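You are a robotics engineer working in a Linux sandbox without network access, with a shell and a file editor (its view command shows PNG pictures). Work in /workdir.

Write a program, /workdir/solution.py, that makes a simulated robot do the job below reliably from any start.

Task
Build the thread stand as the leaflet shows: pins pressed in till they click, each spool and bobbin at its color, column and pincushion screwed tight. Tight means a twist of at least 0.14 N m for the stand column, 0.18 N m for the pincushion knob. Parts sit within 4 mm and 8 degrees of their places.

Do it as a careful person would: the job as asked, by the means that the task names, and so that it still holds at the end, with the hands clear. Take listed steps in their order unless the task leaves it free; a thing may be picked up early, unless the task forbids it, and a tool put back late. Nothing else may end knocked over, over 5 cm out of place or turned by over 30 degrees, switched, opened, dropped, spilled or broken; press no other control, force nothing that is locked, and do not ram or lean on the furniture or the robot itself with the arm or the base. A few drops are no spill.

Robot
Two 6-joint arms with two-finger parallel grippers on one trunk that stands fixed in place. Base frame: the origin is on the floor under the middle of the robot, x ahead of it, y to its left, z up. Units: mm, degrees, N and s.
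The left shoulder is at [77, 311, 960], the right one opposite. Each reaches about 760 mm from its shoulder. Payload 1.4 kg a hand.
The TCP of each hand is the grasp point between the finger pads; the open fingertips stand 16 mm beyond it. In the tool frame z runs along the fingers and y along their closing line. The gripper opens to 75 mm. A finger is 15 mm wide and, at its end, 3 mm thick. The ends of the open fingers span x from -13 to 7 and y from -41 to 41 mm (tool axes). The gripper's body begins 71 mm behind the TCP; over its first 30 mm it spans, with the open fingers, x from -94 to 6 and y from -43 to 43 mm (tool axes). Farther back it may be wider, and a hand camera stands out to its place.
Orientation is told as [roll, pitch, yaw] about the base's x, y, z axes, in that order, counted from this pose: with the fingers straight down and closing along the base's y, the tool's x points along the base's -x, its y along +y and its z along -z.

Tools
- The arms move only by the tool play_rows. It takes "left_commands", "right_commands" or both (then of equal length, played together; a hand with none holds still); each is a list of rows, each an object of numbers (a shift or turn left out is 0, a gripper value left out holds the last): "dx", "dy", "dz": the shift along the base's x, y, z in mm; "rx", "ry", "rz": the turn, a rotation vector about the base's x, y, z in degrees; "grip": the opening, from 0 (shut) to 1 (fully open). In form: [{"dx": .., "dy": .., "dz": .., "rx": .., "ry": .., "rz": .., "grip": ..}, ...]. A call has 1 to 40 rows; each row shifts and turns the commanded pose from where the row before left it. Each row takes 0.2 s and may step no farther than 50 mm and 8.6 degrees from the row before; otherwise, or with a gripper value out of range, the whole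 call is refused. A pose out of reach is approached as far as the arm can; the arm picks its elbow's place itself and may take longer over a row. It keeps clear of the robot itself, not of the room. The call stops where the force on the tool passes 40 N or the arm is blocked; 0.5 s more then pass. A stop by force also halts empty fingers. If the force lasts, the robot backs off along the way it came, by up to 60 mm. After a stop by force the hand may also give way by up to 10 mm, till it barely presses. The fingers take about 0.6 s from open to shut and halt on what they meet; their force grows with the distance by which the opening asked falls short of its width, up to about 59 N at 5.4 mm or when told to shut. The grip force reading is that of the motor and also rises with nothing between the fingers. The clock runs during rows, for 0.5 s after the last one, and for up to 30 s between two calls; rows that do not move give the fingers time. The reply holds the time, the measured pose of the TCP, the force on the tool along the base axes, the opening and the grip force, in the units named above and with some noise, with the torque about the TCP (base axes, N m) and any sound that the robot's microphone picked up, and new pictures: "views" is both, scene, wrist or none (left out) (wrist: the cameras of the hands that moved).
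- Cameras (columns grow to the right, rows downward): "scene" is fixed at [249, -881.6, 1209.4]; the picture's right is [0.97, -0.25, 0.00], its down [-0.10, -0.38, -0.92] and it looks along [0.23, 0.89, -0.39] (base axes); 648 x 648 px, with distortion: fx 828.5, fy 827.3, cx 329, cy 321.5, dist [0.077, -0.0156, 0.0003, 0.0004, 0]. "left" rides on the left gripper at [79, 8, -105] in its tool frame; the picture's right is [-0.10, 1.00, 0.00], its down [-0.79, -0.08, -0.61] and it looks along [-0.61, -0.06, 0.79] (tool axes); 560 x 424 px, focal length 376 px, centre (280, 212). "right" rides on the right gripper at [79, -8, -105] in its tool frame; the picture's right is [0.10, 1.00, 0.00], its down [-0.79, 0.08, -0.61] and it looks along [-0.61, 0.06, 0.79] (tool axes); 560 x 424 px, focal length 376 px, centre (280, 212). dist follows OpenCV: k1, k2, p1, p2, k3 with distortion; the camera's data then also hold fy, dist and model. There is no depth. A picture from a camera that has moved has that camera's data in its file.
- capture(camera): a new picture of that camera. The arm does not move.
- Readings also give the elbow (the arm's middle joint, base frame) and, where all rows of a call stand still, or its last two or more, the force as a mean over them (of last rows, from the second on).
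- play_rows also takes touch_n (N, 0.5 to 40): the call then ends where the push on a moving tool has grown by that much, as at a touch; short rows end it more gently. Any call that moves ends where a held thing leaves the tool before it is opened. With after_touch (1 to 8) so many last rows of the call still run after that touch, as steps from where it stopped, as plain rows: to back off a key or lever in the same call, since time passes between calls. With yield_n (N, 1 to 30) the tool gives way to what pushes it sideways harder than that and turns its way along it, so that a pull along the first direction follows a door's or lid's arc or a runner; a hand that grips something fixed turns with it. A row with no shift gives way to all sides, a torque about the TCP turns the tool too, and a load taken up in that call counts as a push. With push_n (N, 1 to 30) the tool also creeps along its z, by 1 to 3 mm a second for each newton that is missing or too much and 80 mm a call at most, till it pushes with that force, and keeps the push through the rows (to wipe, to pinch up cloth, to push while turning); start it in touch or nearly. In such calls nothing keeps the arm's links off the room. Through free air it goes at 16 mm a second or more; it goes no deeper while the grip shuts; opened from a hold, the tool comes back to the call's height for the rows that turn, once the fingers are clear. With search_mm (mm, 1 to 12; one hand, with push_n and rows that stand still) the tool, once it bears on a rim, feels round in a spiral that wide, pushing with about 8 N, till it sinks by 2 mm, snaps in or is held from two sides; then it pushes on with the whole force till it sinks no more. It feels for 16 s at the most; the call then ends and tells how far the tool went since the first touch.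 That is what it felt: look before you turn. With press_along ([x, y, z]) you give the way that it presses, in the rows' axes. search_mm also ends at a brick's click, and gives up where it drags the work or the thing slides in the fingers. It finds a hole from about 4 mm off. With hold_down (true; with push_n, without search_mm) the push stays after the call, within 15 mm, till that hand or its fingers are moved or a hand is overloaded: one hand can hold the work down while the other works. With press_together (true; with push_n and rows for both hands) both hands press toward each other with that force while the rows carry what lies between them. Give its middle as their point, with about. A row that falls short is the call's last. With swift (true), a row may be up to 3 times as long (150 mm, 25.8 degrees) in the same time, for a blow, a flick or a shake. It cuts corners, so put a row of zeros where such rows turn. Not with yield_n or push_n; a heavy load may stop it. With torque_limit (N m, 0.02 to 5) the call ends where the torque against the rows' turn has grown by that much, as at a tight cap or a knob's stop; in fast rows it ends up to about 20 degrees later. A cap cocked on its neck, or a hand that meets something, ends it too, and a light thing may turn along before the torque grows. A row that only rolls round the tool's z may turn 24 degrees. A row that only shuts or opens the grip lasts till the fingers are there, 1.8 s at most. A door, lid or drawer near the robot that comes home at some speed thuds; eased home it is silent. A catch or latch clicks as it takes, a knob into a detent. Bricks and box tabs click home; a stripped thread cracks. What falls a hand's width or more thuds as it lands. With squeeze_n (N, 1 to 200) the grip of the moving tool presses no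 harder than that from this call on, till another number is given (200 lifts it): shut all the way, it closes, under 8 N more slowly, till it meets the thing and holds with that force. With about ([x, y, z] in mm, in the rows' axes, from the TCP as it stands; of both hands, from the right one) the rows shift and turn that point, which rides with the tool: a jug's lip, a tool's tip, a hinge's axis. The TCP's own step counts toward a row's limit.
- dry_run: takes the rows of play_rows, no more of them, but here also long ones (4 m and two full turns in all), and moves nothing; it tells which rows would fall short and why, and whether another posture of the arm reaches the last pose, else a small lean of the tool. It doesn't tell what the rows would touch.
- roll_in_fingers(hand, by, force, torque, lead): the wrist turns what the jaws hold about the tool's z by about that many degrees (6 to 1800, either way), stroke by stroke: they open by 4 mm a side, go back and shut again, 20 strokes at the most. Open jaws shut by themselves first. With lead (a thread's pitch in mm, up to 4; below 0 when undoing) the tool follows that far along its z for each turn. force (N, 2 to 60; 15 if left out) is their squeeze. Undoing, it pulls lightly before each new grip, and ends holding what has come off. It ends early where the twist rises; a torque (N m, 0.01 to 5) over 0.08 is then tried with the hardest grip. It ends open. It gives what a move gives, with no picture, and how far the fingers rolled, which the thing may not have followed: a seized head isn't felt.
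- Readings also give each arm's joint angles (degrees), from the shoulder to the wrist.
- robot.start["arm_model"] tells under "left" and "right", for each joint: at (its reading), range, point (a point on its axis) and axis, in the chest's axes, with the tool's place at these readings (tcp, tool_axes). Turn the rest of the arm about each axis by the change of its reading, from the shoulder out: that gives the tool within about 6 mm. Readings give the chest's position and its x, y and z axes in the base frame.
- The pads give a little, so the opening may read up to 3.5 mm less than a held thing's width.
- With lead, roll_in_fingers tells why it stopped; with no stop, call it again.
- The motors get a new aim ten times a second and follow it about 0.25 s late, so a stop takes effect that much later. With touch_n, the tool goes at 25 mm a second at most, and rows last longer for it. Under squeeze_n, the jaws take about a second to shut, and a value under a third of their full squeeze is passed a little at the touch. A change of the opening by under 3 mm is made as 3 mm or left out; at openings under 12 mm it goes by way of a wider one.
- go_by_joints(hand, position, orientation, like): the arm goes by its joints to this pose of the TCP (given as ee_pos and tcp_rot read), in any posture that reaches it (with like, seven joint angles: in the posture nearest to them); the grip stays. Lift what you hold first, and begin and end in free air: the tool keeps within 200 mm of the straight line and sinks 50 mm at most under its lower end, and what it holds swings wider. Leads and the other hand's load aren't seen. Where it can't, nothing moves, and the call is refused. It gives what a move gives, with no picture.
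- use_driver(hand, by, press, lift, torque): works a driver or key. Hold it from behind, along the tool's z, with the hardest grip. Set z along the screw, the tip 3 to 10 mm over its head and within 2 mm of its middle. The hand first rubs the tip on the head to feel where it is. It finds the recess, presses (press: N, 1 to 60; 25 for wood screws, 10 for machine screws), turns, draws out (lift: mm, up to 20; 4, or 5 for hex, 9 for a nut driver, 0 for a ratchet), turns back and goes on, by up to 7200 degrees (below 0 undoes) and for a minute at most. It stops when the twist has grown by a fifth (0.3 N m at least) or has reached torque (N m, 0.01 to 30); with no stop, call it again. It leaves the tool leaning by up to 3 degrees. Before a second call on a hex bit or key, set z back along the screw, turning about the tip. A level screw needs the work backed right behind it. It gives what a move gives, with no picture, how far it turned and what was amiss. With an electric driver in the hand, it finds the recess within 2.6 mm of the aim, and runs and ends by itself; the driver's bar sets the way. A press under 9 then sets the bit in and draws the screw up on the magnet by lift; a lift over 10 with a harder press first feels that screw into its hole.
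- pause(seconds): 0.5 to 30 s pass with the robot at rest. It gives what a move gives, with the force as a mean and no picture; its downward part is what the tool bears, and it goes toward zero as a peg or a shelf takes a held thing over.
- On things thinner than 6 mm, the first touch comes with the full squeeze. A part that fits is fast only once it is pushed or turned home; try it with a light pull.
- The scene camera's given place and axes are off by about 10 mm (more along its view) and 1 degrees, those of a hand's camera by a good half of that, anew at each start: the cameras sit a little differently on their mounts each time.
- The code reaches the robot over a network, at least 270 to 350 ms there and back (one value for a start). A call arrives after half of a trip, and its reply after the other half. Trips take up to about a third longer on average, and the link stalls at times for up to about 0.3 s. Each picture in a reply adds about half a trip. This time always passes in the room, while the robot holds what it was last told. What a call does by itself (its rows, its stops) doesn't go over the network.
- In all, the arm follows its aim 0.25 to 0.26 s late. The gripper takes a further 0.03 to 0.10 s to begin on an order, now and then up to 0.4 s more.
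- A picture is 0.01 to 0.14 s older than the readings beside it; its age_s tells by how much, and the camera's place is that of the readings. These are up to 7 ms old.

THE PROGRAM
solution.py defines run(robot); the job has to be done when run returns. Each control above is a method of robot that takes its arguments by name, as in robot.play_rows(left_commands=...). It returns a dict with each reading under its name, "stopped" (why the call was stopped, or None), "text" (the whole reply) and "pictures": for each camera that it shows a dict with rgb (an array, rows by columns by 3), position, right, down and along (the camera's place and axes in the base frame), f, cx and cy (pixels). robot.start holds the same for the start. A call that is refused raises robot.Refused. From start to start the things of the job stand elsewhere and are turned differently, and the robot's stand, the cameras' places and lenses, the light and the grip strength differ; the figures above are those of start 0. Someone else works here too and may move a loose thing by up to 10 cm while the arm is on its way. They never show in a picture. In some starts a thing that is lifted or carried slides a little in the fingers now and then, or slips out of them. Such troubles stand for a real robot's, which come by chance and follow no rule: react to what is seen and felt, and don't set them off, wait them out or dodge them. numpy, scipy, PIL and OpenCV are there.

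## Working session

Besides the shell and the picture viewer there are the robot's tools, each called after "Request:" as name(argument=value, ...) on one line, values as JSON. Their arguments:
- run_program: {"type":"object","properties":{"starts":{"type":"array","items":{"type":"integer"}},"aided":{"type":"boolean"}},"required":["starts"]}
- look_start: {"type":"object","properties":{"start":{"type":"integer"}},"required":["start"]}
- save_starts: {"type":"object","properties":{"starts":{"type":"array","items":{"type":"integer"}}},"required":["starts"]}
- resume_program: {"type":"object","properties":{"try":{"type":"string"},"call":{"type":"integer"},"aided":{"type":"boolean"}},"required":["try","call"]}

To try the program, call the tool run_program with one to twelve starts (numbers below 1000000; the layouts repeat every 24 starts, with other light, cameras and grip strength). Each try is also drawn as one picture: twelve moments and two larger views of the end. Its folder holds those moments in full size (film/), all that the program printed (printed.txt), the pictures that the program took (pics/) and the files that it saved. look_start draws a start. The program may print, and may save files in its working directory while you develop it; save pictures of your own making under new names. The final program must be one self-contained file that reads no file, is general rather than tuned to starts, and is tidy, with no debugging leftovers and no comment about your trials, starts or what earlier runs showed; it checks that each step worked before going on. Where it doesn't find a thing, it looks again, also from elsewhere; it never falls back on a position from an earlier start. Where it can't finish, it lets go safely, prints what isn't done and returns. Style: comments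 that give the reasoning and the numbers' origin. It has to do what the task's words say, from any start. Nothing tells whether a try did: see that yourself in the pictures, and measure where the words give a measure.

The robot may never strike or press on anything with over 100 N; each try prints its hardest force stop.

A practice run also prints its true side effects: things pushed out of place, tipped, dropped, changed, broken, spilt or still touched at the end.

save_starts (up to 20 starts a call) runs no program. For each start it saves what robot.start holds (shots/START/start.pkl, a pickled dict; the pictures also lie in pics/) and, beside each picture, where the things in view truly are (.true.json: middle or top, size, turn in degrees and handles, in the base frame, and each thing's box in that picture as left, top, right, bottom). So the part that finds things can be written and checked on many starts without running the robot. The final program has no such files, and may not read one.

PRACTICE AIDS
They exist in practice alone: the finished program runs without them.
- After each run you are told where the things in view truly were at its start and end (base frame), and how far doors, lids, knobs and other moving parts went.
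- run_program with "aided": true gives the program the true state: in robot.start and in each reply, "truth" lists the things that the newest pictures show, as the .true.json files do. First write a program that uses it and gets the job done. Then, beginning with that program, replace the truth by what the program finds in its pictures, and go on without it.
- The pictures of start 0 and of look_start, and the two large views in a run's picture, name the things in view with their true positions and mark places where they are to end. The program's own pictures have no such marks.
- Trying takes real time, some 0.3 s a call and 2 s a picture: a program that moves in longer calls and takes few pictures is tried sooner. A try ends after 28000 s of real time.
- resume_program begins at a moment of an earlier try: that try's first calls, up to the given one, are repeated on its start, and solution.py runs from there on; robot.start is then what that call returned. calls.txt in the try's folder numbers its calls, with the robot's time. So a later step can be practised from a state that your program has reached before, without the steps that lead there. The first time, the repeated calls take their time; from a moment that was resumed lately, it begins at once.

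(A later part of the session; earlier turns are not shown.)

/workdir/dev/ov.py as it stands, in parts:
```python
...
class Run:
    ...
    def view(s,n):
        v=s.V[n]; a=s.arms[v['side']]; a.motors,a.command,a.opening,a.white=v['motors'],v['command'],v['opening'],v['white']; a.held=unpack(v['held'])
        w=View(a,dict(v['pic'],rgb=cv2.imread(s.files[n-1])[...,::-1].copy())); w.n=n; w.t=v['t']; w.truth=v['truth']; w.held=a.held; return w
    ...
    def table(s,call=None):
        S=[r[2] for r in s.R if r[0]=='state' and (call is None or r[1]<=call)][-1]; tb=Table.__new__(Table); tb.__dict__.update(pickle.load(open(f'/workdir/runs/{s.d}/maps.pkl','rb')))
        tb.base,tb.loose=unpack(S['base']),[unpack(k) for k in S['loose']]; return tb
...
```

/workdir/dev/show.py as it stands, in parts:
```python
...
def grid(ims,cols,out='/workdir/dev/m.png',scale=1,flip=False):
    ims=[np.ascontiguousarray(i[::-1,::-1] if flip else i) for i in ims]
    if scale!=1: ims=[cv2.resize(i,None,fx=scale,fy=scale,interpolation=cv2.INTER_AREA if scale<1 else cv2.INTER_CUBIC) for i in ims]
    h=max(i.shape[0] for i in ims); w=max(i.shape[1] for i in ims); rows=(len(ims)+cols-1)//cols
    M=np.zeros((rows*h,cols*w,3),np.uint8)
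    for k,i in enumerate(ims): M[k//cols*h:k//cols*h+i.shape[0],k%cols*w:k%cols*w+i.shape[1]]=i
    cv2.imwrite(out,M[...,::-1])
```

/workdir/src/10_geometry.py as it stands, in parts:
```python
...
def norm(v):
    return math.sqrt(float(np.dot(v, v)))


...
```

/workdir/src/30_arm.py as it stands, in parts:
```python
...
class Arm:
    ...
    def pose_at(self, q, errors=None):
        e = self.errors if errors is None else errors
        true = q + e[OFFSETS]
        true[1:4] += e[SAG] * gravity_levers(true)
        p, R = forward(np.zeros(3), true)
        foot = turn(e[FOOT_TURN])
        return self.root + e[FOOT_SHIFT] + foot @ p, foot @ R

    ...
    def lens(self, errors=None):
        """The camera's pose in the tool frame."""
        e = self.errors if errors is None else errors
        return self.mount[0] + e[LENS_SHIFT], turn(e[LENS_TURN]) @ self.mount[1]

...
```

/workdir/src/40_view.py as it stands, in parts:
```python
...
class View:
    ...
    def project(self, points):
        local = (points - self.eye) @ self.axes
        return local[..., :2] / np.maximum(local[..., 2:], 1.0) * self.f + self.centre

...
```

```bash
cd /workdir; cat src/90*; cat dev/trace.py dev/y1.py dev/y2.py dev/sm.py dev/ov.py dev/ed.py dev/build.py
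```

```text
# ---------------------------------------------------------------------------
# Building the stand
# ---------------------------------------------------------------------------

# The leaflet's steps. The pins may go into their holes in any order.
CENTRE = np.zeros(3)
STEPS = [[Seat(COLUMN, CENTRE, 770, 783)],
         [Seat(PIN, SITES[name], 760.5, 770.6) for name in COLOURS],
         *[[Seat(SPOOLS[name], SITES[name], 770.6, 835.5)] for name in COLOURS],
         *[[Seat(BOBBINS[name], SITES[name], 815.6, 835.5)] for name in COLOURS],
         [Seat(THIMBLE, SITES["peg"], 770, 784)],
         [Seat(DISH, CENTRE, 864, 879)],
         [Seat(CUSHION, CENTRE, 867.4, 879)]]
# The twist that is aimed at, over what free turning reads: about twice what the task
# asks for, since the reading is reckoned from the motors.
TWISTS = {COLUMN: 0.30, CUSHION: 0.35}
# Where a part is tried next if it bears on a rim, along and across the camera's sight (mm).
# Holes take their parts from about 1.4 mm off, and the distance is what is least sure.
OFFSETS_TO_TRY = [(0, 0), (1.7, 0), (-1.7, 0), (0, 0), (3.2, 0), (-3.2, 0), (1, 1.5), (1, -1.5), (-1, 1.5), (-1, -1.5)]


class Builder(Hands):
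    def draw_base_near(self):
        """Slide the base by its stud to where both hands can work on it from above."""
        self.find_base()
        place = self.planner.nearer_base()
        shift = place - self.table.base.p
        if norm(shift) < 25:
            return
        stud = self.table.fitted()[0]
        holds = [self.planner.hold(arm, grasp, stud) for arm in self.arms for grasp in grasps_of(STUD)]

        def cost(hold):
            p, R = hold.grasp.hand(hold.thing)
            q = hold.arm.joints_for(p + shift, R)
            return np.inf if q is None else hold.cost + strain(q) + hold.grasp.lean

        hold = min(filter(None, holds), key=cost, default=None)
        if hold is None or cost(hold) == np.inf:
            raise Trouble("the base's stud is out of reach")
        arm, self.grasp = hold.arm, hold.grasp
        arm.grip(hold.grasp.opening)
        self.sight_base(self.go(arm, arm.joints_for(*hold.grasp.hand(hold.thing, hold.rise))))
        if apart(self.table.base.p, stud.p) > 10:
            raise Trouble("the base is not where it was")
        p, R = hold.grasp.hand(Thing(STUD, at_height(self.table.base.p, stud.p[2]), hold.thing.R))
        arm.line(p, R, 25)
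        arm.settle(p, R, within=1.1, point=hold.grasp.pad, tries=6)
        self.close(arm, hold.grasp, STUD)
        try:
            arm.line(p + shift, R, 40, free=False)
        finally:
            self.table.base.p += at_height(arm.pose()[0] - p, 0)
            self.let_go(arm, 45)
        self.find_base()

    # -- Fitting a part

    def hover(self, arm, p, R, point, tries=10):
        """Settle a point of the hand 4 mm short of a pose, on the way that the shoulder alone would take it."""
        slopes = jacobian(arm.q)
        down = unit(slopes[:3, 1] + cross(slopes[3:, 1], R @ point))
        return arm.settle(p + 4 * down / down[2], R, within=0.55, point=point, loose=down, tries=tries)

    def insert(self, hold, seat):
        """Start the held part into its hole or onto its spike. Returns how far it is still to sink."""
        arm, travel = hold.arm, seat.entry - seat.foot
        hold, R, view = self.carry(hold)
        if apart(seat.on(self.sight_base(view)).p, hold.thing.p) > 10:
            hold = self.planner.seated(arm, self.grasp, seat)
            if hold is None:
                raise Trouble("the base has been moved out of reach")
            hold, R, view = self.carry(hold)

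        def sight(view, carried=False):
            return self.sight_held(view, carried), seat.on(self.sight_base(view))

        held, target = sight(view, carried=True)
        for along, sideways in OFFSETS_TO_TRY:
            arm.line(*hand_for(held, R, target, travel + 7), 25, free=False, views="wrist")
            held, target = sight(arm.view())
            for _ in range(3):
                p, R = hand_for(held, R, target, travel)
                p = p + along * unit(at_height(-R[:, 0], 0)) + sideways * R[:, 1]
                if self.hover(arm, p, R, held.at(0), tries=0) < 0.7:
                    break
                self.hover(arm, p, R, held.at(0))
                held, target = sight(arm.view())
            arm.sink(held.carried(*arm.pose()).p[2] - target.p[2] - travel + 4.5, 4)
            held, target = sight(arm.view())
            left = held.carried(*arm.pose()).p[2] - target.p[2]
            if left < travel - 2.2:
                return hand_for(held, R, target), left
        raise Trouble(f"the {seat.shape.name} does not go into its place")

    def press(self, arm, p, R):
        """Press on at a pose, harder and harder, till a click is heard. Push fits take up to about 25 N."""
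        q = arm.joints_for(p, R, spare=4 * DEG)
        if q is None:
            raise Trouble(f"the {arm.side} arm cannot press there")
        for force in range(3, 37, 3):
            if arm.clicked:
                break
            arm.follow([q + arm.press_lead(q, -force * UP)], free=False)

    def press_top(self, arm, seat):
        """Press a started pin home with the shut fingers' ends, for when it slides in their grip."""
        holds = [self.planner.seated(arm, Grasp(PIN, lean * DEG, PIN.height + 4, FINGER_APEX[2]), seat)
                 for lean in range(0, 25, 6)]
        hold = next(filter(None, holds), None)
        if hold is None:
            raise Trouble("the pin's top is out of reach")
        view = self.go(arm, arm.joints_for(*hold.grasp.hand(hold.thing, 25)))
        height = self.height_over(seat, view) or 0.0
        p, R = hold.grasp.hand(Thing(PIN, seat.on(self.table.base).p, hold.thing.R))
        arm.grip(0)
        arm.line(p + height * UP, R, 25)
        self.hover(arm, p + (height - 4) * UP, R, hold.grasp.pad)
        arm.sink(6, 3)
        self.press(arm, p - 4 * UP, R)
        self.let_go(arm, 30)

    def mount(self, hold, seat):
        """Bring the held part home and let go of it."""
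        arm, shape = hold.arm, seat.shape
        arm.clicked = False
        (p, R), left = self.insert(hold, seat)
        if shape is PIN:
            self.press(arm, p, R)
        elif shape in TWISTS:
            arm.sink(left, 3)
        else:
            arm.line(p + 2 * UP, R, 25, free=False)
            arm.sink(arm.pose()[0][2] - p[2] + 0.5, 2)
        self.table.base.shape.parts.append(seat.part())
        self.let_go(arm, hold.rise)

    def height_over(self, seat, view):
        """How far over its seat a picture shows a part on the base; None if it is not there."""
        target = seat.on(self.sight_base(view))
        others = [thing for thing in self.table.fitted() if thing.shape is not seat.shape or apart(thing.p, target.p) > 9]
        highest = seat.entry - seat.foot
        start = search(target.carried(UP * highest / 2, np.eye(3)), [view], (highest / 2 + 2, 1),
                       np.array([UP, view.axes[:, 0], UP]).T, others)
        seen = fit(target, [view], (0.3, 0.3, 30), (1.5, 1.5, 1), others=others, start=start)
        return seen.p[2] - target.p[2] if seen.support > 0.35 else None

    # -- Threads

    def swing_round(self, arm, pose, axis_point, angles, push=0.0, **options):
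        """Turn the hand from a pose about an upright axis, through these angles, pressing down."""
        p, R = pose
        goals = [arm.joints_for(axis_point + rot_z(a) @ (p - axis_point), rot_z(a) @ R, spare=5 * DEG) for a in angles]
        if any(q is None for q in goals):
            raise Trouble(f"the {arm.side} arm cannot turn that far")
        arm.follow([q + arm.press_lead(q, -push * UP) for q in goals], free=False, **options)
        return -arm.reply[arm.side + "_torque"][2] * np.sign(angles[-1] - angles[0])

    def screw(self, seat):
        """Turn a started part down, stroke by stroke, and tighten it.

        The base is held only by its friction on the table, so the hand presses down:
        lightly while the thread runs free, and hard for the last degrees.
        """
        part = seat.on(self.table.base).carried(4 * UP, np.eye(3))
        hold, sweep = max((self.planner.stroke(arm, part) for arm in self.arms), key=lambda stroke: stroke[1])
        if hold is None:
            raise Trouble(f"no hand can turn the {seat.shape.name}")
        arm, grasp, self.grasp = hold.arm, hold.grasp, hold.grasp
        arm.grip(grasp.opening)
        view = self.go(arm, arm.joints_for(*grasp.hand(hold.thing, hold.rise)))
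        free = []
        for stroke in range(int(3600 * DEG / sweep)):
            height = self.height_over(seat, view)
            if height is None:
                raise Trouble(f"the {seat.shape.name} is not on its stud")
            middle = seat.on(self.table.base).p + max(height, 0) * UP
            if apart(middle, part.p) > 25:
                raise Trouble("the base is not where it was")
            pose = grasp.hand(Thing(seat.shape, middle, hold.thing.R))
            if norm(pose[0] - arm.pose()[0]) > 3:
                arm.line(*pose, 35)
                arm.settle(*pose, within=2.2, point=grasp.pad, tries=4)
            self.close(arm, grasp, seat.shape)
            # The fingers have drawn the part between them.
            pose = p, R = arm.pose()
            middle = middle - R[:, 1] * ((middle - p) @ R[:, 1])
            turned, tight = 0.0, False
            while turned < sweep - 1e-6 and not tight:
                step = min(sweep - turned, sweep if height > 2.2 else 22 * DEG)
                twist = self.swing_round(arm, pose, middle, -turned - np.linspace(0, step, int(step / (7 * DEG)) + 2)[1:], 4)
                turned += step
                if free and twist > np.median(free) + 0.13 and height < 2.5:
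                    for more in np.arange(6) * 3 * DEG:
                        twist = self.swing_round(arm, pose, middle, -turned - more + np.array([2, 1, 0]) * DEG, 12)
                        if tight := twist > np.median(free) + TWISTS[seat.shape]:
                            break
                    turned += more
                else:
                    free.append(twist)
            if tight:
                self.let_go(arm, 45)
                return
            arm.relax()
            arm.grip(grasp.opening)
            self.swing_round(arm, grasp.hand(Thing(seat.shape, middle, hold.thing.R)), middle, np.linspace(-turned, 0, int(turned / (7.5 * DEG)) + 2), views="wrist")
            view = arm.view()
        raise Trouble(f"the {seat.shape.name} does not get tight")

    # -- The job

    def fit_one(self, seats):
        """One move of a part toward one of some seats; returns the seat if it got there."""
        thing, views = self.find(seats[0].shape)
        pick, put, seat = self.planner.route(thing, seats)
        self.pick(pick, thing, views)
        if seat is None:
            self.put(put)
        else:
            self.mount(put, seat)
            height = self.height_over(seat, put.arm.view())
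            if seat.shape is PIN and not put.arm.clicked:
                self.press_top(put.arm, seat)
                self.height_over(seat, put.arm.view())
            if seat.shape in TWISTS:
                self.screw(seat)
        return seat

    def build(self, steps=STEPS):
        for seats in steps:
            seats, tries = list(seats), 0
            while seats and tries < 7:
                tries += 1
                try:
                    if seat := self.fit_one(seats):
                        seats.remove(seat)
                        tries = 0
                except Trouble as trouble:
                    print("Trouble:", trouble)
                    self.recover()
        for arm in self.arms:
            self.park(arm)


def run(robot):
    builder = Builder(robot)
    builder.survey()
    builder.draw_base_near()
    builder.build()
import sys,pickle,time,traceback
np.set_printoptions(precision=1,suppress=True,linewidth=200)
class Spy:
    def __init__(s,robot): s.r=robot; s.calls=0; s.pics=0; s.t=robot.start['time_s']; s.start=robot.start; s.Refused=robot.Refused; s.truth={}
    def __getattr__(s,n):
        f=getattr(s.r,n)
        def g(**k):
            r=f(**k); s.calls+=1; s.t=r['time_s']
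            if r['pictures']:
                s.pics+=1
                for p in r['pictures'].values(): p['n']=s.pics
            if r['stopped']: say('STOP',r['stopped'])
            if r.get('heard'): say('heard',r['heard'])
            return r
        return g
SPY=None; REC=None
def say(*a): print('%4.0f c%d p%d'%(SPY.t,SPY.calls,SPY.pics),*a)
def rec(*a): pickle.dump(a,REC); REC.flush()
def pack(t): return None if t is None else (t.shape.name,t.p,t.R,[(x.shape.name,x.p) for x in getattr(t.shape,'parts',[])],t.support,t.evidence)
_vi=View.__init__
def _view_init(self,arm,picture):
    _vi(self,arm,picture); self.n=picture.get('n',0); self.truth=arm.reply.get('truth')
    rec('view',self.n,dict(side=arm.side,motors=arm.motors,command=arm.command,opening=arm.opening,errors=arm.errors,t=SPY.t,truth=self.truth,white=arm.white,held=pack(arm.held),pic={k:picture[k] for k in('f','cx','cy')}))
View.__init__=_view_init
def wrap_(cls,name,after=None,before=None):
    f=getattr(cls,name)
    def g(self,*a,**k):
        c0=time.process_time(); b=before(self,*a,**k) if before else None
        try: r=f(self,*a,**k)
        except Trouble as e: say('!',name,e); raise
        if after: after(self,r,b,time.process_time()-c0,*a,**k)
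        return r
    setattr(cls,name,g)
def tl(t): return '%s %s t%.0f s%.2f e%.0f'%(t.shape.name,t.p,angle(t.axis,UP)/DEG,t.support,t.evidence)
TN={'spool':'embroidery spool','bobbin':'bobbin','dish':'notions dish','thimble':'thimble','pin':'spool pin','column':'stand column','pincushion':'pincushion knob'}
def _base(s,r,b,c,view):
    rec('fit',view.n,'base',pack(r)); say('  base',r.p,'d',r.p-b.p,'yaw%+.1f'%(turn_of(r.R@b.R.T)[2]/DEG),'s%.2f e%.0f'%(r.support,r.evidence))
wrap_(Eyes,'sight_base',_base,lambda s,v:s.table.base)
def _held(s,r,b,c,view,*a,**k):
    t=r.carried(*view.tool); t.support,t.evidence=r.support,r.evidence; rec('fit',view.n,'held',pack(t)); say('  held d',r.p-b.p,'turn',turn_of(swing(b.axis,r.axis))/DEG,'s%.2f e%.0f'%(r.support,r.evidence),'SLID' if view.arm.held is not b else '','w',view.arm.opening)
wrap_(Hands,'sight_held',_held,lambda s,v,*a,**k:v.arm.held)
def _insp(s,r,b,c,guess):
    say('inspect',guess.shape.name,guess.p,'->',tl(r[0]) if r[0] else None,'cpu%.0f'%c)
    for v in r[1]: rec('fit',v.n,'inspect',pack(r[0] or guess))
wrap_(Eyes,'inspect',_insp)
def _refit(s,r,b,c,thing,views):
    if sys._getframe(2).f_code.co_name=='reach': rec('fit',views[-1].n,'reach%d'%len(views),pack(r)); say('  refit',len(views),'d',r.p-thing.p,'s%.2f e%.0f'%(r.support,r.evidence))
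wrap_(Eyes,'refit',_refit)
def hl(h): return '%s lean%.0f d%.0f az%.0f c%.1f'%(h.arm.side,h.grasp.lean/DEG,h.grasp.pad[2],math.atan2(*-h.grasp.hand(h.thing)[1][1::-1,0])/DEG,h.cost)
wrap_(Planner,'route',lambda s,r,b,c,*a:say('route',hl(r[0]),'->',hl(r[1]),r[1].thing.p,'t%.0f'%(angle(r[1].thing.axis,UP)/DEG),'SEAT' if r[2] else 'REST','cpu%.0f'%c))
wrap_(Arm,'settle',lambda s,r,b,c,*a,**k:k.get('tries')!=0 and say('  settle %.1f in %d'%(r,SPY.calls-b)),lambda *a,**k:SPY.calls)
def ft(a): return 'F %s'%np.array(a.reply[a.side+'_contact_force'])
wrap_(Arm,'sink',lambda s,r,b,c,way,force:say('  sink %.1f:'%way,s.pose()[0]-b[0],'in',SPY.calls-b[1],ft(s)),lambda s,*a:(s.pose()[0],SPY.calls))
wrap_(Hands,'close',lambda s,r,b,c,arm,g,sh:say('  close',arm.opening,arm.reply[arm.side+'_grasp_force']))
wrap_(Hands,'put',lambda s,r,b,c,h:say('put',tl(s.table.loose[-1])))
wrap_(Hands,'recover',lambda s,r,b,c:say('recovered'))
wrap_(Builder,'insert',lambda s,r,b,c,h,seat:say('inserted',seat.shape.name,'left %.1f of %.1f'%(r[1],seat.entry-seat.foot)))
wrap_(Builder,'press',lambda s,r,b,c,arm,*a,**k:say('press',arm.clicked,SPY.calls-b,ft(arm)),lambda *a,**k:SPY.calls)
wrap_(Builder,'height_over',lambda s,r,b,c,seat,v:say('height',seat.shape.name,None if r is None else '%.1f'%r))
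wrap_(Builder,'swing_round',lambda s,r,b,c,arm,pose,ax,an,push=0,**k:push and say('  swing %.0f push %d twist %.2f'%(an[-1]/DEG,push,r),ft(arm)))
wrap_(Planner,'stroke',lambda s,r,b,c,*a:say('stroke',r[0] and hl(r[0]),'%.0f'%(r[1]/DEG)))
def _surv(s,r,b,c):
    say('survey cpu%.0f'%c,'base',s.table.base.p,'front',MAP_X[s.table.top].min(),'; '.join('%s %s t%.0f s%.2f'%(t.shape.name,t.p[:2].astype(int),angle(t.axis,UP)/DEG,t.support) for t in s.table.loose if t.support<.5 or angle(t.axis,UP)>.2))
wrap_(Eyes,'survey',_surv)
wrap_(Calibration,'solve',lambda s,r,b,c:say('calib %.2f'%r,len(s.sightings)))
def state(s,*a):
    say('=====',*[x[0].shape.name for x in a]); tb=s.table
    rec('state',SPY.calls,dict(arms=[(a.errors,a.command,a.lead,a.white) for a in s.arms],base=pack(tb.base),loose=[pack(t) for t in tb.loose]))
    pickle.dump({k:v for k,v in tb.__dict__.items() if k not in('base','loose')},open('maps.pkl','wb'))
wrap_(Builder,'fit_one',None,state); wrap_(Builder,'draw_base_near',None,state)
def records(d):
    f=open(f'/workdir/runs/{d}/rec.pkl','rb'); o=[]
    while True:
        try: o.append(pickle.load(f))
        except EOFError: return o
ALLSHAPES={s.name:s for s in [STUD,PEG,COLUMN,PIN,THIMBLE,DISH,CUSHION,*SPOOLS.values(),*BOBBINS.values()]}
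def unpack(k):
    t=Thing(BaseShape([Thing(ALLSHAPES[n],p,np.eye(3)) for n,p in k[3]]) if k[0]=='base' else ALLSHAPES[k[0]],k[1],k[2]); t.support,t.evidence=k[4:]; return t
def resumed(robot,d,call):
    S=[r[2] for r in records(d) if r[0]=='state' and r[1]==call][-1]; b=Builder(robot)
    for a,v in zip(b.arms,S['arms']): a.errors,a.command,a.lead,a.white=v
    tb=b.table=Table.__new__(Table); tb.__dict__.update(pickle.load(open(f'/workdir/runs/{d}/maps.pkl','rb')))
    tb.base,tb.loose=unpack(S['base']),[unpack(k) for k in S['loose']]; b.planner=Planner(b.arms,tb); return b
def dev(f):
    def run(robot):
        global SPY,REC
        SPY=Spy(robot); REC=open('rec.pkl','wb'); sys.stdout=open('out.txt','w',buffering=1); t0=time.time()
        try: f(SPY)
        except Exception: traceback.print_exc(file=sys.stdout)
        finally: say('END real %.0f cpu %.0f'%(time.time()-t0,time.process_time())); sys.stdout=sys.__stdout__
    return run
run=dev(run)
@dev
def run(robot):
    b=Builder(robot); b.survey(); b.draw_base_near(); b.build([STEPS[0],STEPS[1][:2],STEPS[2],STEPS[7],STEPS[-3],STEPS[-2],STEPS[-1]])
@dev
def run(robot):
    b=resumed(robot,'029_start3',46); b.build([STEPS[0],STEPS[1][:2],STEPS[2],STEPS[7],STEPS[-3],STEPS[-2],STEPS[-1]])
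"""sm.py run: one-line-per-step summary of all its starts"""
import sys,glob,re
for d in sorted(glob.glob(f'/workdir/runs/{sys.argv[1]}*'),key=lambda d:int(d.split('start')[1])):
    L=open(d+'/out.txt').read().split('\n'); o=[]; sinks=0; cur=''
    for i,l in enumerate(L):
        w=l.split()
        if 'Traceback' in l: o.append('CRASH '+' '.join(x.strip() for x in L[i:] if 'Error' in x or 'Trouble' in x)[:150]+' @'+[x.split()[-1] for x in L[i:] if x.startswith('  File')][-1])
        elif l.startswith('Trouble'): o.append('<'+l[9:].replace('the ','')[:60]+' '+L[i-1].split()[2]+'>')
        elif len(w)<4: continue
        elif w[3]=='=====':
            n=''.join(x[0] for x in w[4:-1])+(w[-1][:3] if w[-1]!='pincushion' else 'cush') if len(w)>4 else 'drag'; o.append('|'+n); sinks=0
        elif w[3]=='inspect' and 'None' in l: o.append('miss')
        elif w[3]=='sink': sinks+=1
        elif w[3]=='inserted': o[-1]+='' if sinks==1 else f'x{sinks}'
        elif w[3]=='put': o.append('put')
        elif w[3]=='STOP': o.append('STOP:'+l.split('STOP')[1][:40])
        elif w[3]=='heard' and 'snap' not in l: o.append('HEARD:'+w[4])
        elif 'SLID' in l: o.append('slid'+w[2])
        elif w[3]=='press': o.append('' if w[4]=='True' else 'noclick')
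        elif w[3]=='height' and w[4] not in('column','pincushion') and (w[-1]=='None' or abs(float(w[-1]))>1.5): o.append('h='+w[-1]+w[2])
        elif w[3]=='swing' and int(w[6])>6: cur=w[8]
        elif w[3]=='END': o.append(f't{w[0]} cpu{w[-1]}')
        if cur and (len(w)>3 and w[3] in('=====','END')): o.insert(-1,'T'+cur); cur=''
    print(d.split('/')[-1],' '.join(x for x in o if x).replace(' |','|'))
"""ov.py run 'ids' [cols size crop_mm]: logged views with the fits that were made in them"""
from off import *
def records(d):
    f=open(f'/workdir/runs/{d}/rec.pkl','rb'); o=[]
    while True:
        try: o.append(pickle.load(f))
        except EOFError: return o
ALLSHAPES={s.name:s for s in [STUD,PEG,COLUMN,PIN,THIMBLE,DISH,CUSHION,*SPOOLS.values(),*BOBBINS.values()]}
def unpack(k):
    if k is None: return None
    t=Thing(BaseShape([Thing(ALLSHAPES[n],p,np.eye(3)) for n,p in k[3]]) if k[0]=='base' else ALLSHAPES[k[0]],k[1],k[2]); t.support,t.evidence=k[4:]; return t
class Run:
    def __init__(s,d):
        s.d=glob.glob(f'/workdir/runs/{d}')[0].split('/')[-1]; s.R=records(s.d); s.files=sorted(glob.glob(f'/workdir/runs/{s.d}/pics/*.png'),key=lambda f:int(f.split('/')[-1].split('_')[0]))[3:]
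        s.V={r[1]:r[2] for r in s.R if r[0]=='view'}
        class Rb: start=pickle.load(open('/workdir/shots/0/start.pkl','rb'))
        s.arms={h:Arm(Rb,h) for h in('left','right')}
        for v in s.V.values(): s.arms[v['side']].errors=v['errors']
    def view(s,n):
        v=s.V[n]; a=s.arms[v['side']]; a.motors,a.command,a.opening,a.white=v['motors'],v['command'],v['opening'],v['white']; a.held=unpack(v['held'])
        w=View(a,dict(v['pic'],rgb=cv2.imread(s.files[n-1])[...,::-1].copy())); w.n=n; w.t=v['t']; w.truth=v['truth']; w.held=a.held; return w
    def fits(s,n): return {r[2]:unpack(r[3]) for r in s.R if r[0]=='fit' and r[1]==n}
    def table(s,call=None):
        S=[r[2] for r in s.R if r[0]=='state' and (call is None or r[1]<=call)][-1]; tb=Table.__new__(Table); tb.__dict__.update(pickle.load(open(f'/workdir/runs/{s.d}/maps.pkl','rb')))
        tb.base,tb.loose=unpack(S['base']),[unpack(k) for k in S['loose']]; return tb
    def pic(s,n,size=400,crop=None):
        if n not in s.V: return cv2.resize(cv2.imread(s.files[n-1])[::-1,::-1,::-1],(size,size*424//560),interpolation=cv2.INTER_AREA)
        w=s.view(n); F=s.fits(n); T=list(F.values()); main=[t for k,t in F.items() if k!='base']
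        c=(main[0].p if main else w.tool[0],crop) if crop else None
        if crop and 'held' in F: c=(F['held'].at(5),crop)
        im=draw(w,T,crop=c,size=size,others=main)[::-1,::-1].copy()
        if not crop: im=cv2.resize(im,(size,size*424//560),interpolation=cv2.INTER_AREA)
        cv2.putText(im,f"{s.d[:3]}/{s.d.split('start')[1]} p{n} t{w.t:.0f}",(4,16),0,.5,(255,0,255),1); return im
if __name__=='__main__':
    A=sys.argv[1:]+[None]*3; r=Run(A[0]); grid([r.pic(n,int(A[3] or 400),A[4] and float(A[4])) for n in eval(A[1])],int(A[2] or 4))
def sub(f,a,b):
    f='/workdir/src/'+f if '/' not in f else f; s=open(f).read(); assert s.count(a)>=1,(f,a); open(f,'w').write(s.replace(a,b))
def between(f,a,b,new):
    f='/workdir/src/'+f if '/' not in f else f; s=open(f).read(); i=s.index(a); j=s.index(b,i) if b else len(s); open(f,'w').write(s[:i]+new+s[j:])
"""build.py [tail.py] : src/*.py -> solution.py (with a development tail if given)"""
import glob,sys
s=''.join(open(f).read() for f in sorted(glob.glob('/workdir/src/*.py')))
for t in sys.argv[1:]: s+='\n\n'+open(t).read()
open('/workdir/solution.py','w').write(s); compile(s,'solution.py','exec')
```

```bash
cd /workdir; cat dev/off.py; cat dev/d3.py dev/d5.py dev/t6.py; python dev/sm.py 031 | cut -c1-1500; ls runs
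```

```text
"""Offline: exec the sources, fake arms/views from the 009 runs."""
import sys,glob,pickle,time; sys.path.insert(0,'/workdir/dev')
for _f in sorted(glob.glob('/workdir/src/*.py')): exec(compile(open(_f).read(),_f,'exec'))
from show import grid
np.set_printoptions(precision=2,suppress=True,linewidth=200)
def draw(view,things,reach=3,crop=None,size=300,others=()):
    im=np.clip(view.image*210,0,255).astype(np.uint8)
    if crop is None: k,o=1,np.zeros(2)
    else:
        c=view.project(crop[0]); r=crop[1]*view.f/norm(crop[0]-view.eye); k=size/(2*r); o=c-r
        im=cv2.warpAffine(im,np.array([[1/k,0,o[0]],[0,1/k,o[1]]]),(size,size),flags=cv2.INTER_CUBIC|cv2.WARP_INVERSE_MAP)
    for t in things:
        ol=t.outline(view,others)
        if len(ol[0])==0: continue
        seen,found,n,px=view.edges(ol,reach); uv=view.project(ol[0])
        for a,b,s,f in zip((uv-o)*k,(px-o)*k,seen,found):
            if s: cv2.circle(im,tuple(int(x*16) for x in a),12 if crop else 8,(0,255,0) if f>.5 and norm(a-b)/k<1 else (255,0,0),-1,cv2.LINE_AA,4)
    return im
def load9(s):
    import v as _v
    V=_v.load(s)
    class Rb: start=V[0]['r']
    arms={h:Arm(Rb,h) for h in('left','right')}; views=[]
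    for v in V:
        a=arms[v['h']]; a.read(v['r']); a.command=v['qc']; w=View(a,v['pic']); w.tag=v['tag']; w.truth=v['r']['truth']; views+=[w]*int(v['q'][2]>.6 and not(s==9 and v is V[16]))
    return arms,views
def calibrate(arms,views,verbose=False):
    C=Calibration(list(arms.values()))
    for a in arms.values(): C.add_fingers([w for w in views if w.arm is a])
    C.solve(); [w.place() for w in views]
    ok=[C.add(w) for w in views]; m=C.solve(); [w.place() for w in views]
    if verbose: print(''.join('x' if o else '.' for o in ok),'miss %.2f'%m)
    return C
def loadrun(d,final=True):
    """Views of a dev run; with final, all get the arm's last calibration."""
    L=pickle.load(open(f'/workdir/runs/{d}/views.pkl','rb')); st=pickle.load(open('/workdir/shots/0/start.pkl','rb'))
    class Rb: start=st
    arms={h:Arm(Rb,h) for h in('left','right')}; views=[]
    for v in L: arms[v['side']].errors=v['errors']
    last={h:a.errors for h,a in arms.items()}
    for i,v in enumerate(L):
        a=arms[v['side']]; a.motors,a.command,a.opening=v['motors'],v['command'],v['opening']; a.errors=last[v['side']] if final else v['errors']
        w=View(a,dict(v['pic'],rgb=cv2.imdecode(v['pic']['rgb'],1))); w.tag=v.get('tag'); w.truth=v['truth']; w.t=v['t']; w.index=i; w.rec=v; views.append(w)
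    return arms,views
def survey(s):
    """Survey views of a layout, calibrated, with all truths."""
    d=glob.glob(f'/workdir/runs/02[78]_start{s}'); d=sorted(d)[-1].split('/')[-1]
    arms,views=loadrun(d); S=pickle.load(open(f'/workdir/runs/{d}/state.pkl','rb'))
    for h,a in arms.items(): a.errors=S['arms'][h][0]
    for w in views: w.place()
    base=Thing(BASE,*S['things']['base'][1:]); T={}
    from alltruth import ALL
    for t in ALL[s]+[t for w in views for t in w.truth]: T[(t['name'],tuple(t['centre']))]=t
    T=list(T.values()); shift=at_height(base.p-np.array([t for t in T if 'base' in t['name']][0]['centre']),0)
    for t in T: t['p']=np.array(t['centre'])+shift
    return arms,views,base,T
LAYOUTS=[s for s in range(24) if s!=18]
SHAPES={s.name:s for s in [COLUMN,PIN,THIMBLE,DISH,CUSHION,*SPOOLS.values(),*BOBBINS.values()]}
def loadtable(s):
    D=pickle.load(open(f'/workdir/dev/things{s}.pkl','rb')); tb=Table.__new__(Table); tb.__dict__.update(D['maps'])
    tb.base=Thing(BaseShape([Thing(STUD,at_height(UP,16.5),np.eye(3)),Thing(PEG,at_height(SITES['peg'],17),np.eye(3))]),*D['base']); tb.loose=[Thing(SHAPES[n],p,R) for n,p,R in D['things']]
    class Rb: start=pickle.load(open('/workdir/shots/0/start.pkl','rb'))
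    arms={h:Arm(Rb,h) for h in('left','right')}
    for h,a in arms.items(): a.errors=D['errors'][h]
    return arms,tb
def mapim(tb,k=3):
    im=np.zeros(MAP_X.shape+(3,),np.uint8); im[tb.top]=150; im[tb.bare]=220; im[tb.level>750]=(200,160,90); im[(tb.level>750)&tb.bare]=(235,205,150); im[tb.relief>770]=(150,80,30); im[(MAP_X>tb.easel)&tb.top]-=40
    im=cv2.resize(im,None,fx=k,fy=k,interpolation=cv2.INTER_NEAREST)
    for t in tb.things():
        col={'red':(255,0,0),'yellow':(220,200,0),'green':(0,160,0),'blue':(0,0,255),'purple':(150,0,200),'dish':(0,170,170),'pincushion':(255,80,170),'base':(200,120,60)}.get(t.shape.name.split()[0],(0,0,0))
        cv2.fillConvexPoly(im,cv2.convexHull((((t.surface()[:,:2]-MAP_CORNER)/CELL+.5)*k).astype(np.int32)),col)
    return im.transpose(1,0,2)[::-1,::-1][:,40*k:-20*k]
from off import *
TN={'spool':'embroidery spool','bobbin':'bobbin','dish':'notions dish','thimble':'thimble','pin':'spool pin','column':'stand column','pincushion':'pincushion knob'}
def tilt(t): 
    a=angle(t.axis,UP)/DEG; return min(a,180-a) if t.shape.reversible else a
for s in eval(sys.argv[1]):
    arms,views,base,T=survey(s); t0=time.time(); tb=Table(base,views); o=[]; sup=[]
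    for sh in [DISH,COLUMN,CUSHION,*SPOOLS.values(),*BOBBINS.values(),PIN,THIMBLE]:
        n=5 if sh is PIN else 1; A=tb.candidates(sh,views,n+(7 if sh is THIMBLE else 3),standing=True); F=A[:n]; tb.loose+=F
        if len(F)<n: o.append(f'MISS {sh.name} {len(F)}')
        for t in F:
            tr=sorted([x for x in T if x['name']==TN[sh.name.split()[-1]]],key=lambda x:norm(x['p']-t.p))
            sup.append((t.support,sh.name))
            if tr and norm(tr[0]['p']-t.p)<25:
                e=t.p-tr[0]['p']; dt=tilt(t)-tr[0]['tilt']
                if norm(e)>4+.02*apart(t.p,base.p) or abs(dt)>8: o.append(f"{sh.name} e{e.round(0)} tilt {tilt(t):.0f}/{tr[0]['tilt']} s{t.support:.2f}")
            elif sh not in(PIN,COLUMN,CUSHION) or tilt(t)>6 or t.support<.33 : o.append(f'?{sh.name} {t.p.round(0)} t{tilt(t):.0f} s{t.support:.2f} rank '+str([i for i,a in enumerate(A) if tr and norm(tr[0]['p']-a.p)<20]))
        if len(A)>n and merit(A[n])>.6*merit(F[-1]): o.append(f'close {sh.name} {merit(F[-1]):.0f}/{merit(A[n]):.0f}')
    tb.mark_rack(); print(s,'%.0fs'%(time.time()-t0),'min %.2f %s'%min(sup),'; '.join(o),flush=True)
    pickle.dump(dict(things=[(t.shape.name,t.p,t.R) for t in tb.loose],maps={k:v for k,v in tb.__dict__.items() if k not in('base','loose')},base=(base.p,base.R),errors={h:a.errors for h,a in arms.items()}),open(f'/workdir/dev/things{s}.pkl','wb'))
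from off import *
def seats_for():
    Z=np.zeros(3); o=[[Seat(COLUMN,Z,770,783)],[Seat(PIN,SITES[c],760.5,770.6) for c in COLOURS]]
    o+=[[Seat(SPOOLS[c],SITES[c],770.6,835.5)] for c in COLOURS]+[[Seat(BOBBINS[c],SITES[c],815.6,835.5)] for c in COLOURS]
    return o+[[Seat(THIMBLE,SITES['peg'],770,784)],[Seat(DISH,Z,864,879)],[Seat(CUSHION,Z,867.4,879)]]
for s in eval(sys.argv[1]):
    arms,tb=loadtable(s); P=Planner(list(arms.values()),tb); t0=time.time(); o=[]
    if len(sys.argv)>2: tb.base.p[0]=max(float(sys.argv[2]),MAP_X[tb.top].min()+90)
    for seats in seats_for():
        while seats:
            sh=seats[0].shape; th=[t for t in tb.loose if t.shape is sh]
            if not th: o.append('none:'+sh.name); break
            th=th[0]
            if sh is THIMBLE and th.axis[2]<-.5: th.R=np.eye(3); th.p[2]+=4
            t1=time.time()
            try: pick,put,seat=P.route(th,seats)
            except Trouble: o.append(f'FAIL {sh.name} t{angle(th.axis,UP)/DEG:.0f} {th.p[:2].astype(int)}'); pick=None; seat=seats[0]
            tb.loose.remove(th)
            if pick: o.append(f"{'' if seat else '*'}{sh.name[0] if ' ' in sh.name else ''}{sh.name.split()[-1][:3]}{pick.arm.side[0].upper()}{pick.grasp.lean/DEG:.0f}:{P.debug:.1f}"+('' if seat else f'(t{angle(put.thing.axis,UP)/DEG:.0f},{time.time()-t1:.0f}s)'))
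            if seat: seats.remove(seat); tb.base.shape.parts.append(seat.part())
            else: tb.loose.insert(0,put.thing if put.thing.axis[2]<.7 else resting(sh,put.thing.p,tb.level[cell_of(put.thing.p)]))
    print(s,'%.0fs'%(time.time()-t0),tb.base.p[:2].astype(int),' '.join(o),flush=True)
from ov import *
for d,ns in (('031_start4',range(57,64)),('031_start9',range(60,69)),('031_start3',range(57,64))):
    r=Run(d)
    for n in ns:
        if n not in r.V: continue
        F=r.fits(n); t=F.get('held') or F.get('reach4') or F.get('reach3'); v=r.V[n]
        if t is None: continue
        tr=sorted([x for x in v['truth'] if x['name']=='spool pin'],key=lambda x:norm(x['centre']-t.p))[0]; w=r.view(n)
        print(d[4:],n,'bel-true',t.p-tr['centre'],'tilt',tr['tilt'],'%.1f'%(angle(t.axis,UP)/DEG),'tcp-pin z %.1f'%(w.tool[0][2]-tr['centre'][2]),'base z',F['base'].p[2].round(1) if 'base' in F else '',((v['command']-v['motors'])/DEG).round(1))
S=set()
for d in('031_start3','031_start4'):
    for v in Run(d).V.values():
        for x in v['truth'] or []:
            if x['tilt']<2: S.add((x['name'],tuple(x['size']),tuple(x['foot_top_z'])))
import collections; C=collections.Counter((x['name'],tuple(x['size']),tuple(x['foot_top_z'])) for d in('031_start3','031_start4') for v in Run(d).V.values() for x in v['truth'] or [] if x['tilt']<2)
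for k,c in sorted(C.items()):
    if c>8: print(k,c)
031_start1 |drag|col <column does not show between fingers p41> CRASH raise Trouble(f"the {guess.shape.name} does not show between the fingers") <run_path>.Trouble: the column does not show between the fingers raise Trou @sight_held CRASH raise Trouble(f"the {guess.shape.name} does not show between the fingers") <run_path>.Trouble: the column does not show between the fingers @sight_held t244 cpu36
031_start3 |drag|col T0.40|pin h=7.8p64|pin h=7.2p74|rspox2 h=Nonep89|rbob|thi miss miss <fingers did not close on thimble p113>|thi <thimble is not where it was p120>|thi <there is no way to bring thimble to its place p122>|thi <there is no way to bring thimble to its place p124>|thi <there is no way to bring thimble to its place p126>|thi <fingers did not close on thimble p130>|thi <there is no way to bring thimble to its place p133>|dis|cush miss <right arm was stopped: row 14 (row 14: arm would meet robot' p151>|cush T0.48 t1516 cpu82
031_start4 |drag|col T0.43|pin STOP: stopped in row 2 (right hand): the arm  <right arm was stopped: stopped in row 2 (right hand): arm wa p63> put|pin slidp71x6 h=6.5p103|pin miss miss miss miss miss miss miss miss miss miss miss miss <pin is nowhere to be seen p151>|pin slidp156 h=8.2p163|rspo miss slidp175 h=Nonep181|rbob|thi miss miss miss miss miss <thimble is nowhere to be seen p227>|thi miss miss miss <thimble is nowhere to be seen p253>|thi miss <there is no way to bring thimble to its place p277>|thi <there is no way to bring thimble to its place p279>|thi <fingers did not close on thimble p283>|thi <there is no way to bring thimble to its place p287>|thi <there is no way to bring thimble to its place p289>|disx2|cush miss miss miss <pincushion is nowhere to be seen p336>|cush miss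 <pincushion is nowhere to be seen p358>|cush miss <pincushion is nowhere to be seen p380>|cush miss <pincushion is nowhere to be seen p402>|cush miss <pincushion is nowhere to be seen p424>|cush miss <pincushion is nowhere to be seen p446>|cush miss <pincushion is nowhere to be seen p468> t2703 cpu138
031_start9 |drag|col T0.44|pin STOP: stopped in row 2 (right hand): the arm  <right arm was stopped: stopped in row 2 (right hand): arm wa p68> slidp70 put|pin noclick HEARD:thud <right arm was stopped: row 2 (row 2: arm is stretched; short p83>|pin <there is no way to bring pin to its place p85>|pin miss STOP: stopped in row 2 (right hand): the arm  <right arm was stopped: stopped in row 2 (right hand): arm wa p98> slidp102 put|pin <there is no way to bring pin to its place p105>|pin <pin is not where it was p108>|pin <pin does not show between fingers p113> CRASH raise Trouble(f"the {guess.shape.name} does not show between the fingers") <run_path>.Trouble: the pin does not show between the fingers raise Trouble @sight_held CRASH raise Trouble(f"the {guess.shape.name} does not show between the fingers") <run_path>.Trouble: the pin does not show between the fingers @sight_held t906 cpu52
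002_start1
004_start0
005_start0
005_start1
006_start5
007_start3
008_start3
009_start10
009_start14
009_start20
009_start4
009_start8
009_start9
010_start9
011_start14
011_start33
011_start4
011_start9
012_start14
012_start9
013_start9
014_start9
015_start14
016_start3
017_start3
018_start3
019_start3
020_start3
021_start3
022_start3
023_start3
024_start3
025_start3
026_start3
027_start0
027_start1
027_start10
027_start11
027_start2
027_start3
027_start4
027_start5
027_start6
027_start7
027_start8
027_start9
028_start12
028_start13
028_start14
028_start15
028_start16
028_start17
028_start19
028_start20
028_start21
028_start22
028_start23
028_start9
029_start1
029_start3
030_start3
031_start1
031_start3
031_start4
031_start9
```

```bash
cd /workdir; grep -n -i "thimble\|cushion" runs/031_start3/out.txt | head -50 | cut -c1-200
```

```text
5: 119 c35 p28 survey cpu32 base [537.2  10.  760. ] front 259.0 yellow spool [411 184] t0 s0.49; thimble [ 460 -276] t4 s0.46
217: 780 c354 p101 ===== thimble
218: 793 c357 p103 inspect thimble [ 460.7 -276.7  767.1] -> None cpu1
219: 819 c363 p109 inspect thimble [ 460.7 -276.7  767.1] -> None cpu1
220: 827 c365 p111 inspect thimble [ 249.1 -145.8  758.2] -> thimble [ 239.6 -147.2  759.6] t1 s0.51 e44 cpu0
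227: 844 c374 p113 ! close the fingers did not close on the thimble
228: 844 c374 p113 ! fit_one the fingers did not close on the thimble
229:Trouble: the fingers did not close on the thimble
231: 853 c378 p117 ===== thimble
232: 860 c380 p119 inspect thimble [ 239.6 -147.2  759.6] -> thimble [ 227.5 -154.8  760. ] t91 s0.47 e48 cpu0
235: 867 c382 p120 ! fit_one the thimble is not where it was
236:Trouble: the thimble is not where it was
238: 867 c382 p120 ===== thimble
239: 874 c384 p122 inspect thimble [ 227.5 -154.8  760. ] -> thimble [ 233.8 -154.4  757.6] t179 s0.57 e59 cpu0
240: 874 c384 p122 ! route there is no way to bring the thimble to its place
241: 874 c384 p122 ! fit_one there is no way to bring the thimble to its place
242:Trouble: there is no way to bring the thimble to its place
244: 874 c384 p122 ===== thimble
245: 880 c386 p124 inspect thimble [ 233.8 -154.4  757.6] -> thimble [ 233.7 -156.7  760.1] t100 s0.59 e70 cpu0
246: 880 c386 p124 ! route there is no way to bring the thimble to its place
247: 880 c386 p124 ! fit_one there is no way to bring the thimble to its place
248:Trouble: there is no way to bring the thimble to its place
250: 880 c386 p124 ===== thimble
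251: 886 c388 p126 inspect thimble [ 233.7 -156.7  760.1] -> thimble [ 220.2 -168.   756.4] t93 s0.58 e64 cpu0
252: 886 c388 p126 ! route there is no way to bring the thimble to its place
253: 886 c388 p126 ! fit_one there is no way to bring the thimble to its place
254:Trouble: there is no way to bring the thimble to its place
256: 886 c388 p126 ===== thimble
257: 891 c390 p128 inspect thimble [ 220.2 -168.   756.4] -> thimble [ 228.9 -155.1  760.2] t96 s0.63 e75 cpu0
264: 905 c396 p130 ! close the fingers did not close on the thimble
265: 905 c396 p130 ! fit_one the fingers did not close on the thimble
266:Trouble: the fingers did not close on the thimble
268: 907 c397 p131 ===== thimble
269: 914 c399 p133 inspect thimble [ 228.9 -155.1  760.2] -> thimble [ 232.1 -159.7  759.3] t103 s0.55 e64 cpu1
270: 914 c399 p133 ! route there is no way to bring the thimble to its place
271: 914 c399 p133 ! fit_one there is no way to bring the thimble to its place
272:Trouble: there is no way to bring the thimble to its place
305: 982 c439 p145 ===== pincushion
306: 990 c441 p147 inspect pincushion [ 338.2 -282.1  780.9] -> None cpu1
310:1006 c446 p151 ===== pincushion
311:1091 c470 p173 inspect pincushion [ 338.2 -281.7  781. ] -> pincushion [ 338.2 -281.3  780.8] t0 s0.45 e122 cpu1
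334:1137 c495 p181 inserted pincushion left 6.7 of 11.6
337:1147 c501 p182 height pincushion 5.2
341:1161 c504 p183 height pincushion 4.8
346:1180 c511 p184 height pincushion 5.8
351:1200 c521 p185 height pincushion 5.4
356:1223 c531 p186 height pincushion 5.0
361:1241 c538 p187 height pincushion 3.9
366:1257 c544 p188 height pincushion 3.8
371:1277 c552 p189 height pincushion 3.3
```

```bash
cd /workdir/dev; cat > c1.py <<'E'
from ov import *
def close(w,p,mm,size=300):
    c=w.project(p); r=mm*w.f/norm(p-w.eye); k=size/(2*r); o=c-r
    im=np.clip(w.image*210,0,255).astype(np.uint8)
    return cv2.warpAffine(im,np.array([[1/k,0,o[0]],[0,1/k,o[1]]]),(size,size),flags=cv2.INTER_CUBIC|cv2.WARP_INVERSE_MAP)[::-1,::-1].copy()
if __name__=='__main__':
    o=[]
    for d,name,n in (('031_start3','thimble',4),('031_start4','thimble',4),('031_start4','pincushion knob',8),('031_start3','pincushion knob',4)):
        r=Run(d); L=[]
        for k,v in r.V.items():
            for x in v['truth'] or []:
                if x['name']==name and not v['held']:
                    b=x['box']; L.append(((b[2]-b[0])*(b[3]-b[1]) if not isinstance(b,dict) else 0,k,x))
        L.sort(key=lambda a:-a[0]); print(d,L[0][2],[a[1] for a in L[:n]])
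        for a,k,x in L[:n]:
            w=r.view(k); b=x['box']; c=np.array([(b[0]+b[2])/2,(b[1]+b[3])/2]); h=max(b[2]-b[0],b[3]-b[1])*.8
            im=np.clip(w.image*210,0,255).astype(np.uint8); kk=150/h
            o.append(cv2.warpAffine(im,np.array([[1/kk,0,c[0]-h],[0,1/kk,c[1]-h]]),(300,300),flags=cv2.INTER_CUBIC|cv2.WARP_INVERSE_MAP)[::-1,::-1].copy())
    grid(o,4)
E
python c1.py
```

```text
Traceback (most recent call last):
  File "/workdir/dev/c1.py", line 13, in <module>
    b=x['box']; L.append(((b[2]-b[0])*(b[3]-b[1]) if not isinstance(b,dict) else 0,k,x))
      ~^^^^^^^
KeyError: 'box'
```

```bash
cd /workdir/dev; python - <<'E'
from ov import *
r=Run('031_start3'); print(r.V[103]['truth'][:3]); print([x for x in r.V[147]['truth'] if 'cush' in x['name']])
E
```

```text
[{'name': 'thread stand base', 'centre': [377.0, 8.0, 767.0], 'size': [164.0, 164.0, 35.0], 'yaw': -82.0, 'tilt': 0, 'foot_top_z': [750.0, 785.0]}, {'name': 'embroidery spool', 'centre': [342.0, 54.0, 794.0], 'size': [27.0, 27.0, 45.0], 'yaw': 33.0, 'tilt': 0, 'foot_top_z': [772.0, 817.0]}, {'name': 'bobbin', 'centre': [343.0, 55.0, 823.0], 'size': [20.0, 20.0, 12.0], 'yaw': 56.0, 'tilt': 0, 'foot_top_z': [817.0, 829.0]}]
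[]
```

```bash
cd /workdir/dev; cat > c1.py <<'E'
from ov import *
def close(w,p,mm,size=300):
    c=w.project(p); r=mm*w.f/norm(p-w.eye); k=size/(2*r); o=c-r
    im=np.clip(w.image*210,0,255).astype(np.uint8)
    im=cv2.warpAffine(im,np.array([[1/k,0,o[0]],[0,1/k,o[1]]]),(size,size),flags=cv2.INTER_CUBIC|cv2.WARP_INVERSE_MAP)[::-1,::-1].copy()
    cv2.putText(im,f'p{w.n} {norm(p-w.eye):.0f}',(3,14),0,.45,(255,0,255),1); return im
def nearest(r,p,n,after=0,before=9999):
    L=[]
    for k,v in r.V.items():
        if not after<=k<=before: continue
        a=r.arms[v['side']]; pp,R=a.pose_at(v['motors']); sh,ax=a.lens(); eye=pp+R@sh; l=(p-eye)@(R@ax); uv=l[:2]/l[2]*376+[280,212]
        if l[2]>0 and 40<uv[0]<520 and 30<uv[1]<230: L.append((norm(p-eye),k))
    return [k for _,k in sorted(L)[:n]]
if __name__=='__main__':
    from alltruth import ALL
    print([(x['name'],x['centre'],x['size'],x['tilt'],x['yaw']) for x in ALL[4] if x['name'] in('thimble','pincushion knob','thread stand base')],Run('031_start4').table(40).base.p)
    print([l for l in open('/workdir/runs/031_start4/out.txt') if 'inspect' in l and('thim' in l or 'cush' in l)][:22])
E
python c1.py
```

```text
[('thread stand base', [504.0, -28.0, 767.0], [164.0, 164.0, 35.0], 0, -103.0), ('thimble', [523.0, -404.0, 758.0], [18.0, 18.0, 22.0], 94, 114.0)] [493.02 -32.9  760.  ]
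['1456 c697 p195 inspect thimble [ 511.1 -413.1  756.4] -> None cpu0\n', '1476 c703 p201 inspect thimble [ 509.7 -411.7  758.6] -> None cpu0\n', '1502 c709 p207 inspect thimble [ 599.6 -199.3  757.6] -> None cpu0\n', '1512 c711 p209 inspect thimble [ 232.1 -158.6  757.7] -> None cpu0\n', '1587 c731 p227 inspect thimble [ 502.4 -406.9  754. ] -> None cpu1\n', '1616 c737 p233 inspect thimble [ 474.  -170.8  757.8] -> None cpu1\n', '1628 c740 p235 inspect thimble [336.9 223.9 761.7] -> None cpu1\n', '1698 c759 p253 inspect thimble [ 504.1 -409.   758.6] -> None cpu1\n', '1792 c783 p275 inspect thimble [ 511.2 -410.   755.2] -> None cpu1\n', '1804 c786 p277 inspect thimble [240.5 481.8 761.2] -> thimble [230.  486.  758.6] t92 s0.48 e53 cpu0\n', '1812 c788 p279 inspect thimble [230.  486.  758.6] -> thimble [230.3 471.5 757.4] t81 s0.46 e39 cpu0\n', '1819 c790 p281 inspect thimble [230.3 471.5 757.4] -> thimble [230.2 481.5 763. ] t1 s0.45 e33 cpu0\n', '1853 c805 p287 inspect thimble [230.2 481.5 763. ] -> thimble [230.3 473.9 758.5] t98 s0.48 e49 cpu0\n', '1862 c807 p289 inspect thimble [230.3 473.9 758.5] -> thimble [230.1 464.6 758.9] t87 s0.48 e39 cpu0\n', '2006 c890 p308 inspect pincushion [ 307.3 -537.4  770.3] -> None cpu1\n', '2034 c896 p314 inspect pincushion [ 307.7 -537.1  773.2] -> None cpu1\n', '2127 c920 p336 inspect pincushion [ 307.5 -538.8  769.5] -> None cpu1\n', '2222 c944 p358 inspect pincushion [ 304.8 -529.9  770.2] -> None cpu1\n', '2317 c968 p380 inspect pincushion [ 301.4 -529.9  769.6] -> None cpu1\n', '2412 c992 p402 inspect pincushion [ 301.6 -529.   770.3] -> None cpu1\n', '2507 c1016 p424 inspect pincushion [ 301.3 -529.1  770. ] -> None cpu1\n', '2602 c1040 p446 inspect pincushion [ 301.6 -529.7  769.2] -> None cpu1\n']
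```

```bash
cd /workdir/dev; python - <<'E'
from c1 import *
o=[]
r3,r4=Run('031_start3'),Run('031_start4')
for r,p,mm,n in((r3,[460.7,-276.7,769],22,4),(r4,[510,-411,758],24,4),(r4,[304,-532,770],42,8),(r3,[338.2,-281.7,783],42,4)):
    p=np.array(p,float)
    ks=nearest(r,p,n*3)[::3] if mm>40 else nearest(r,p,n)
    o+=[close(r.view(k),p,mm) for k in ks]
grid(o,4)
E
```

```text
(no output)
```

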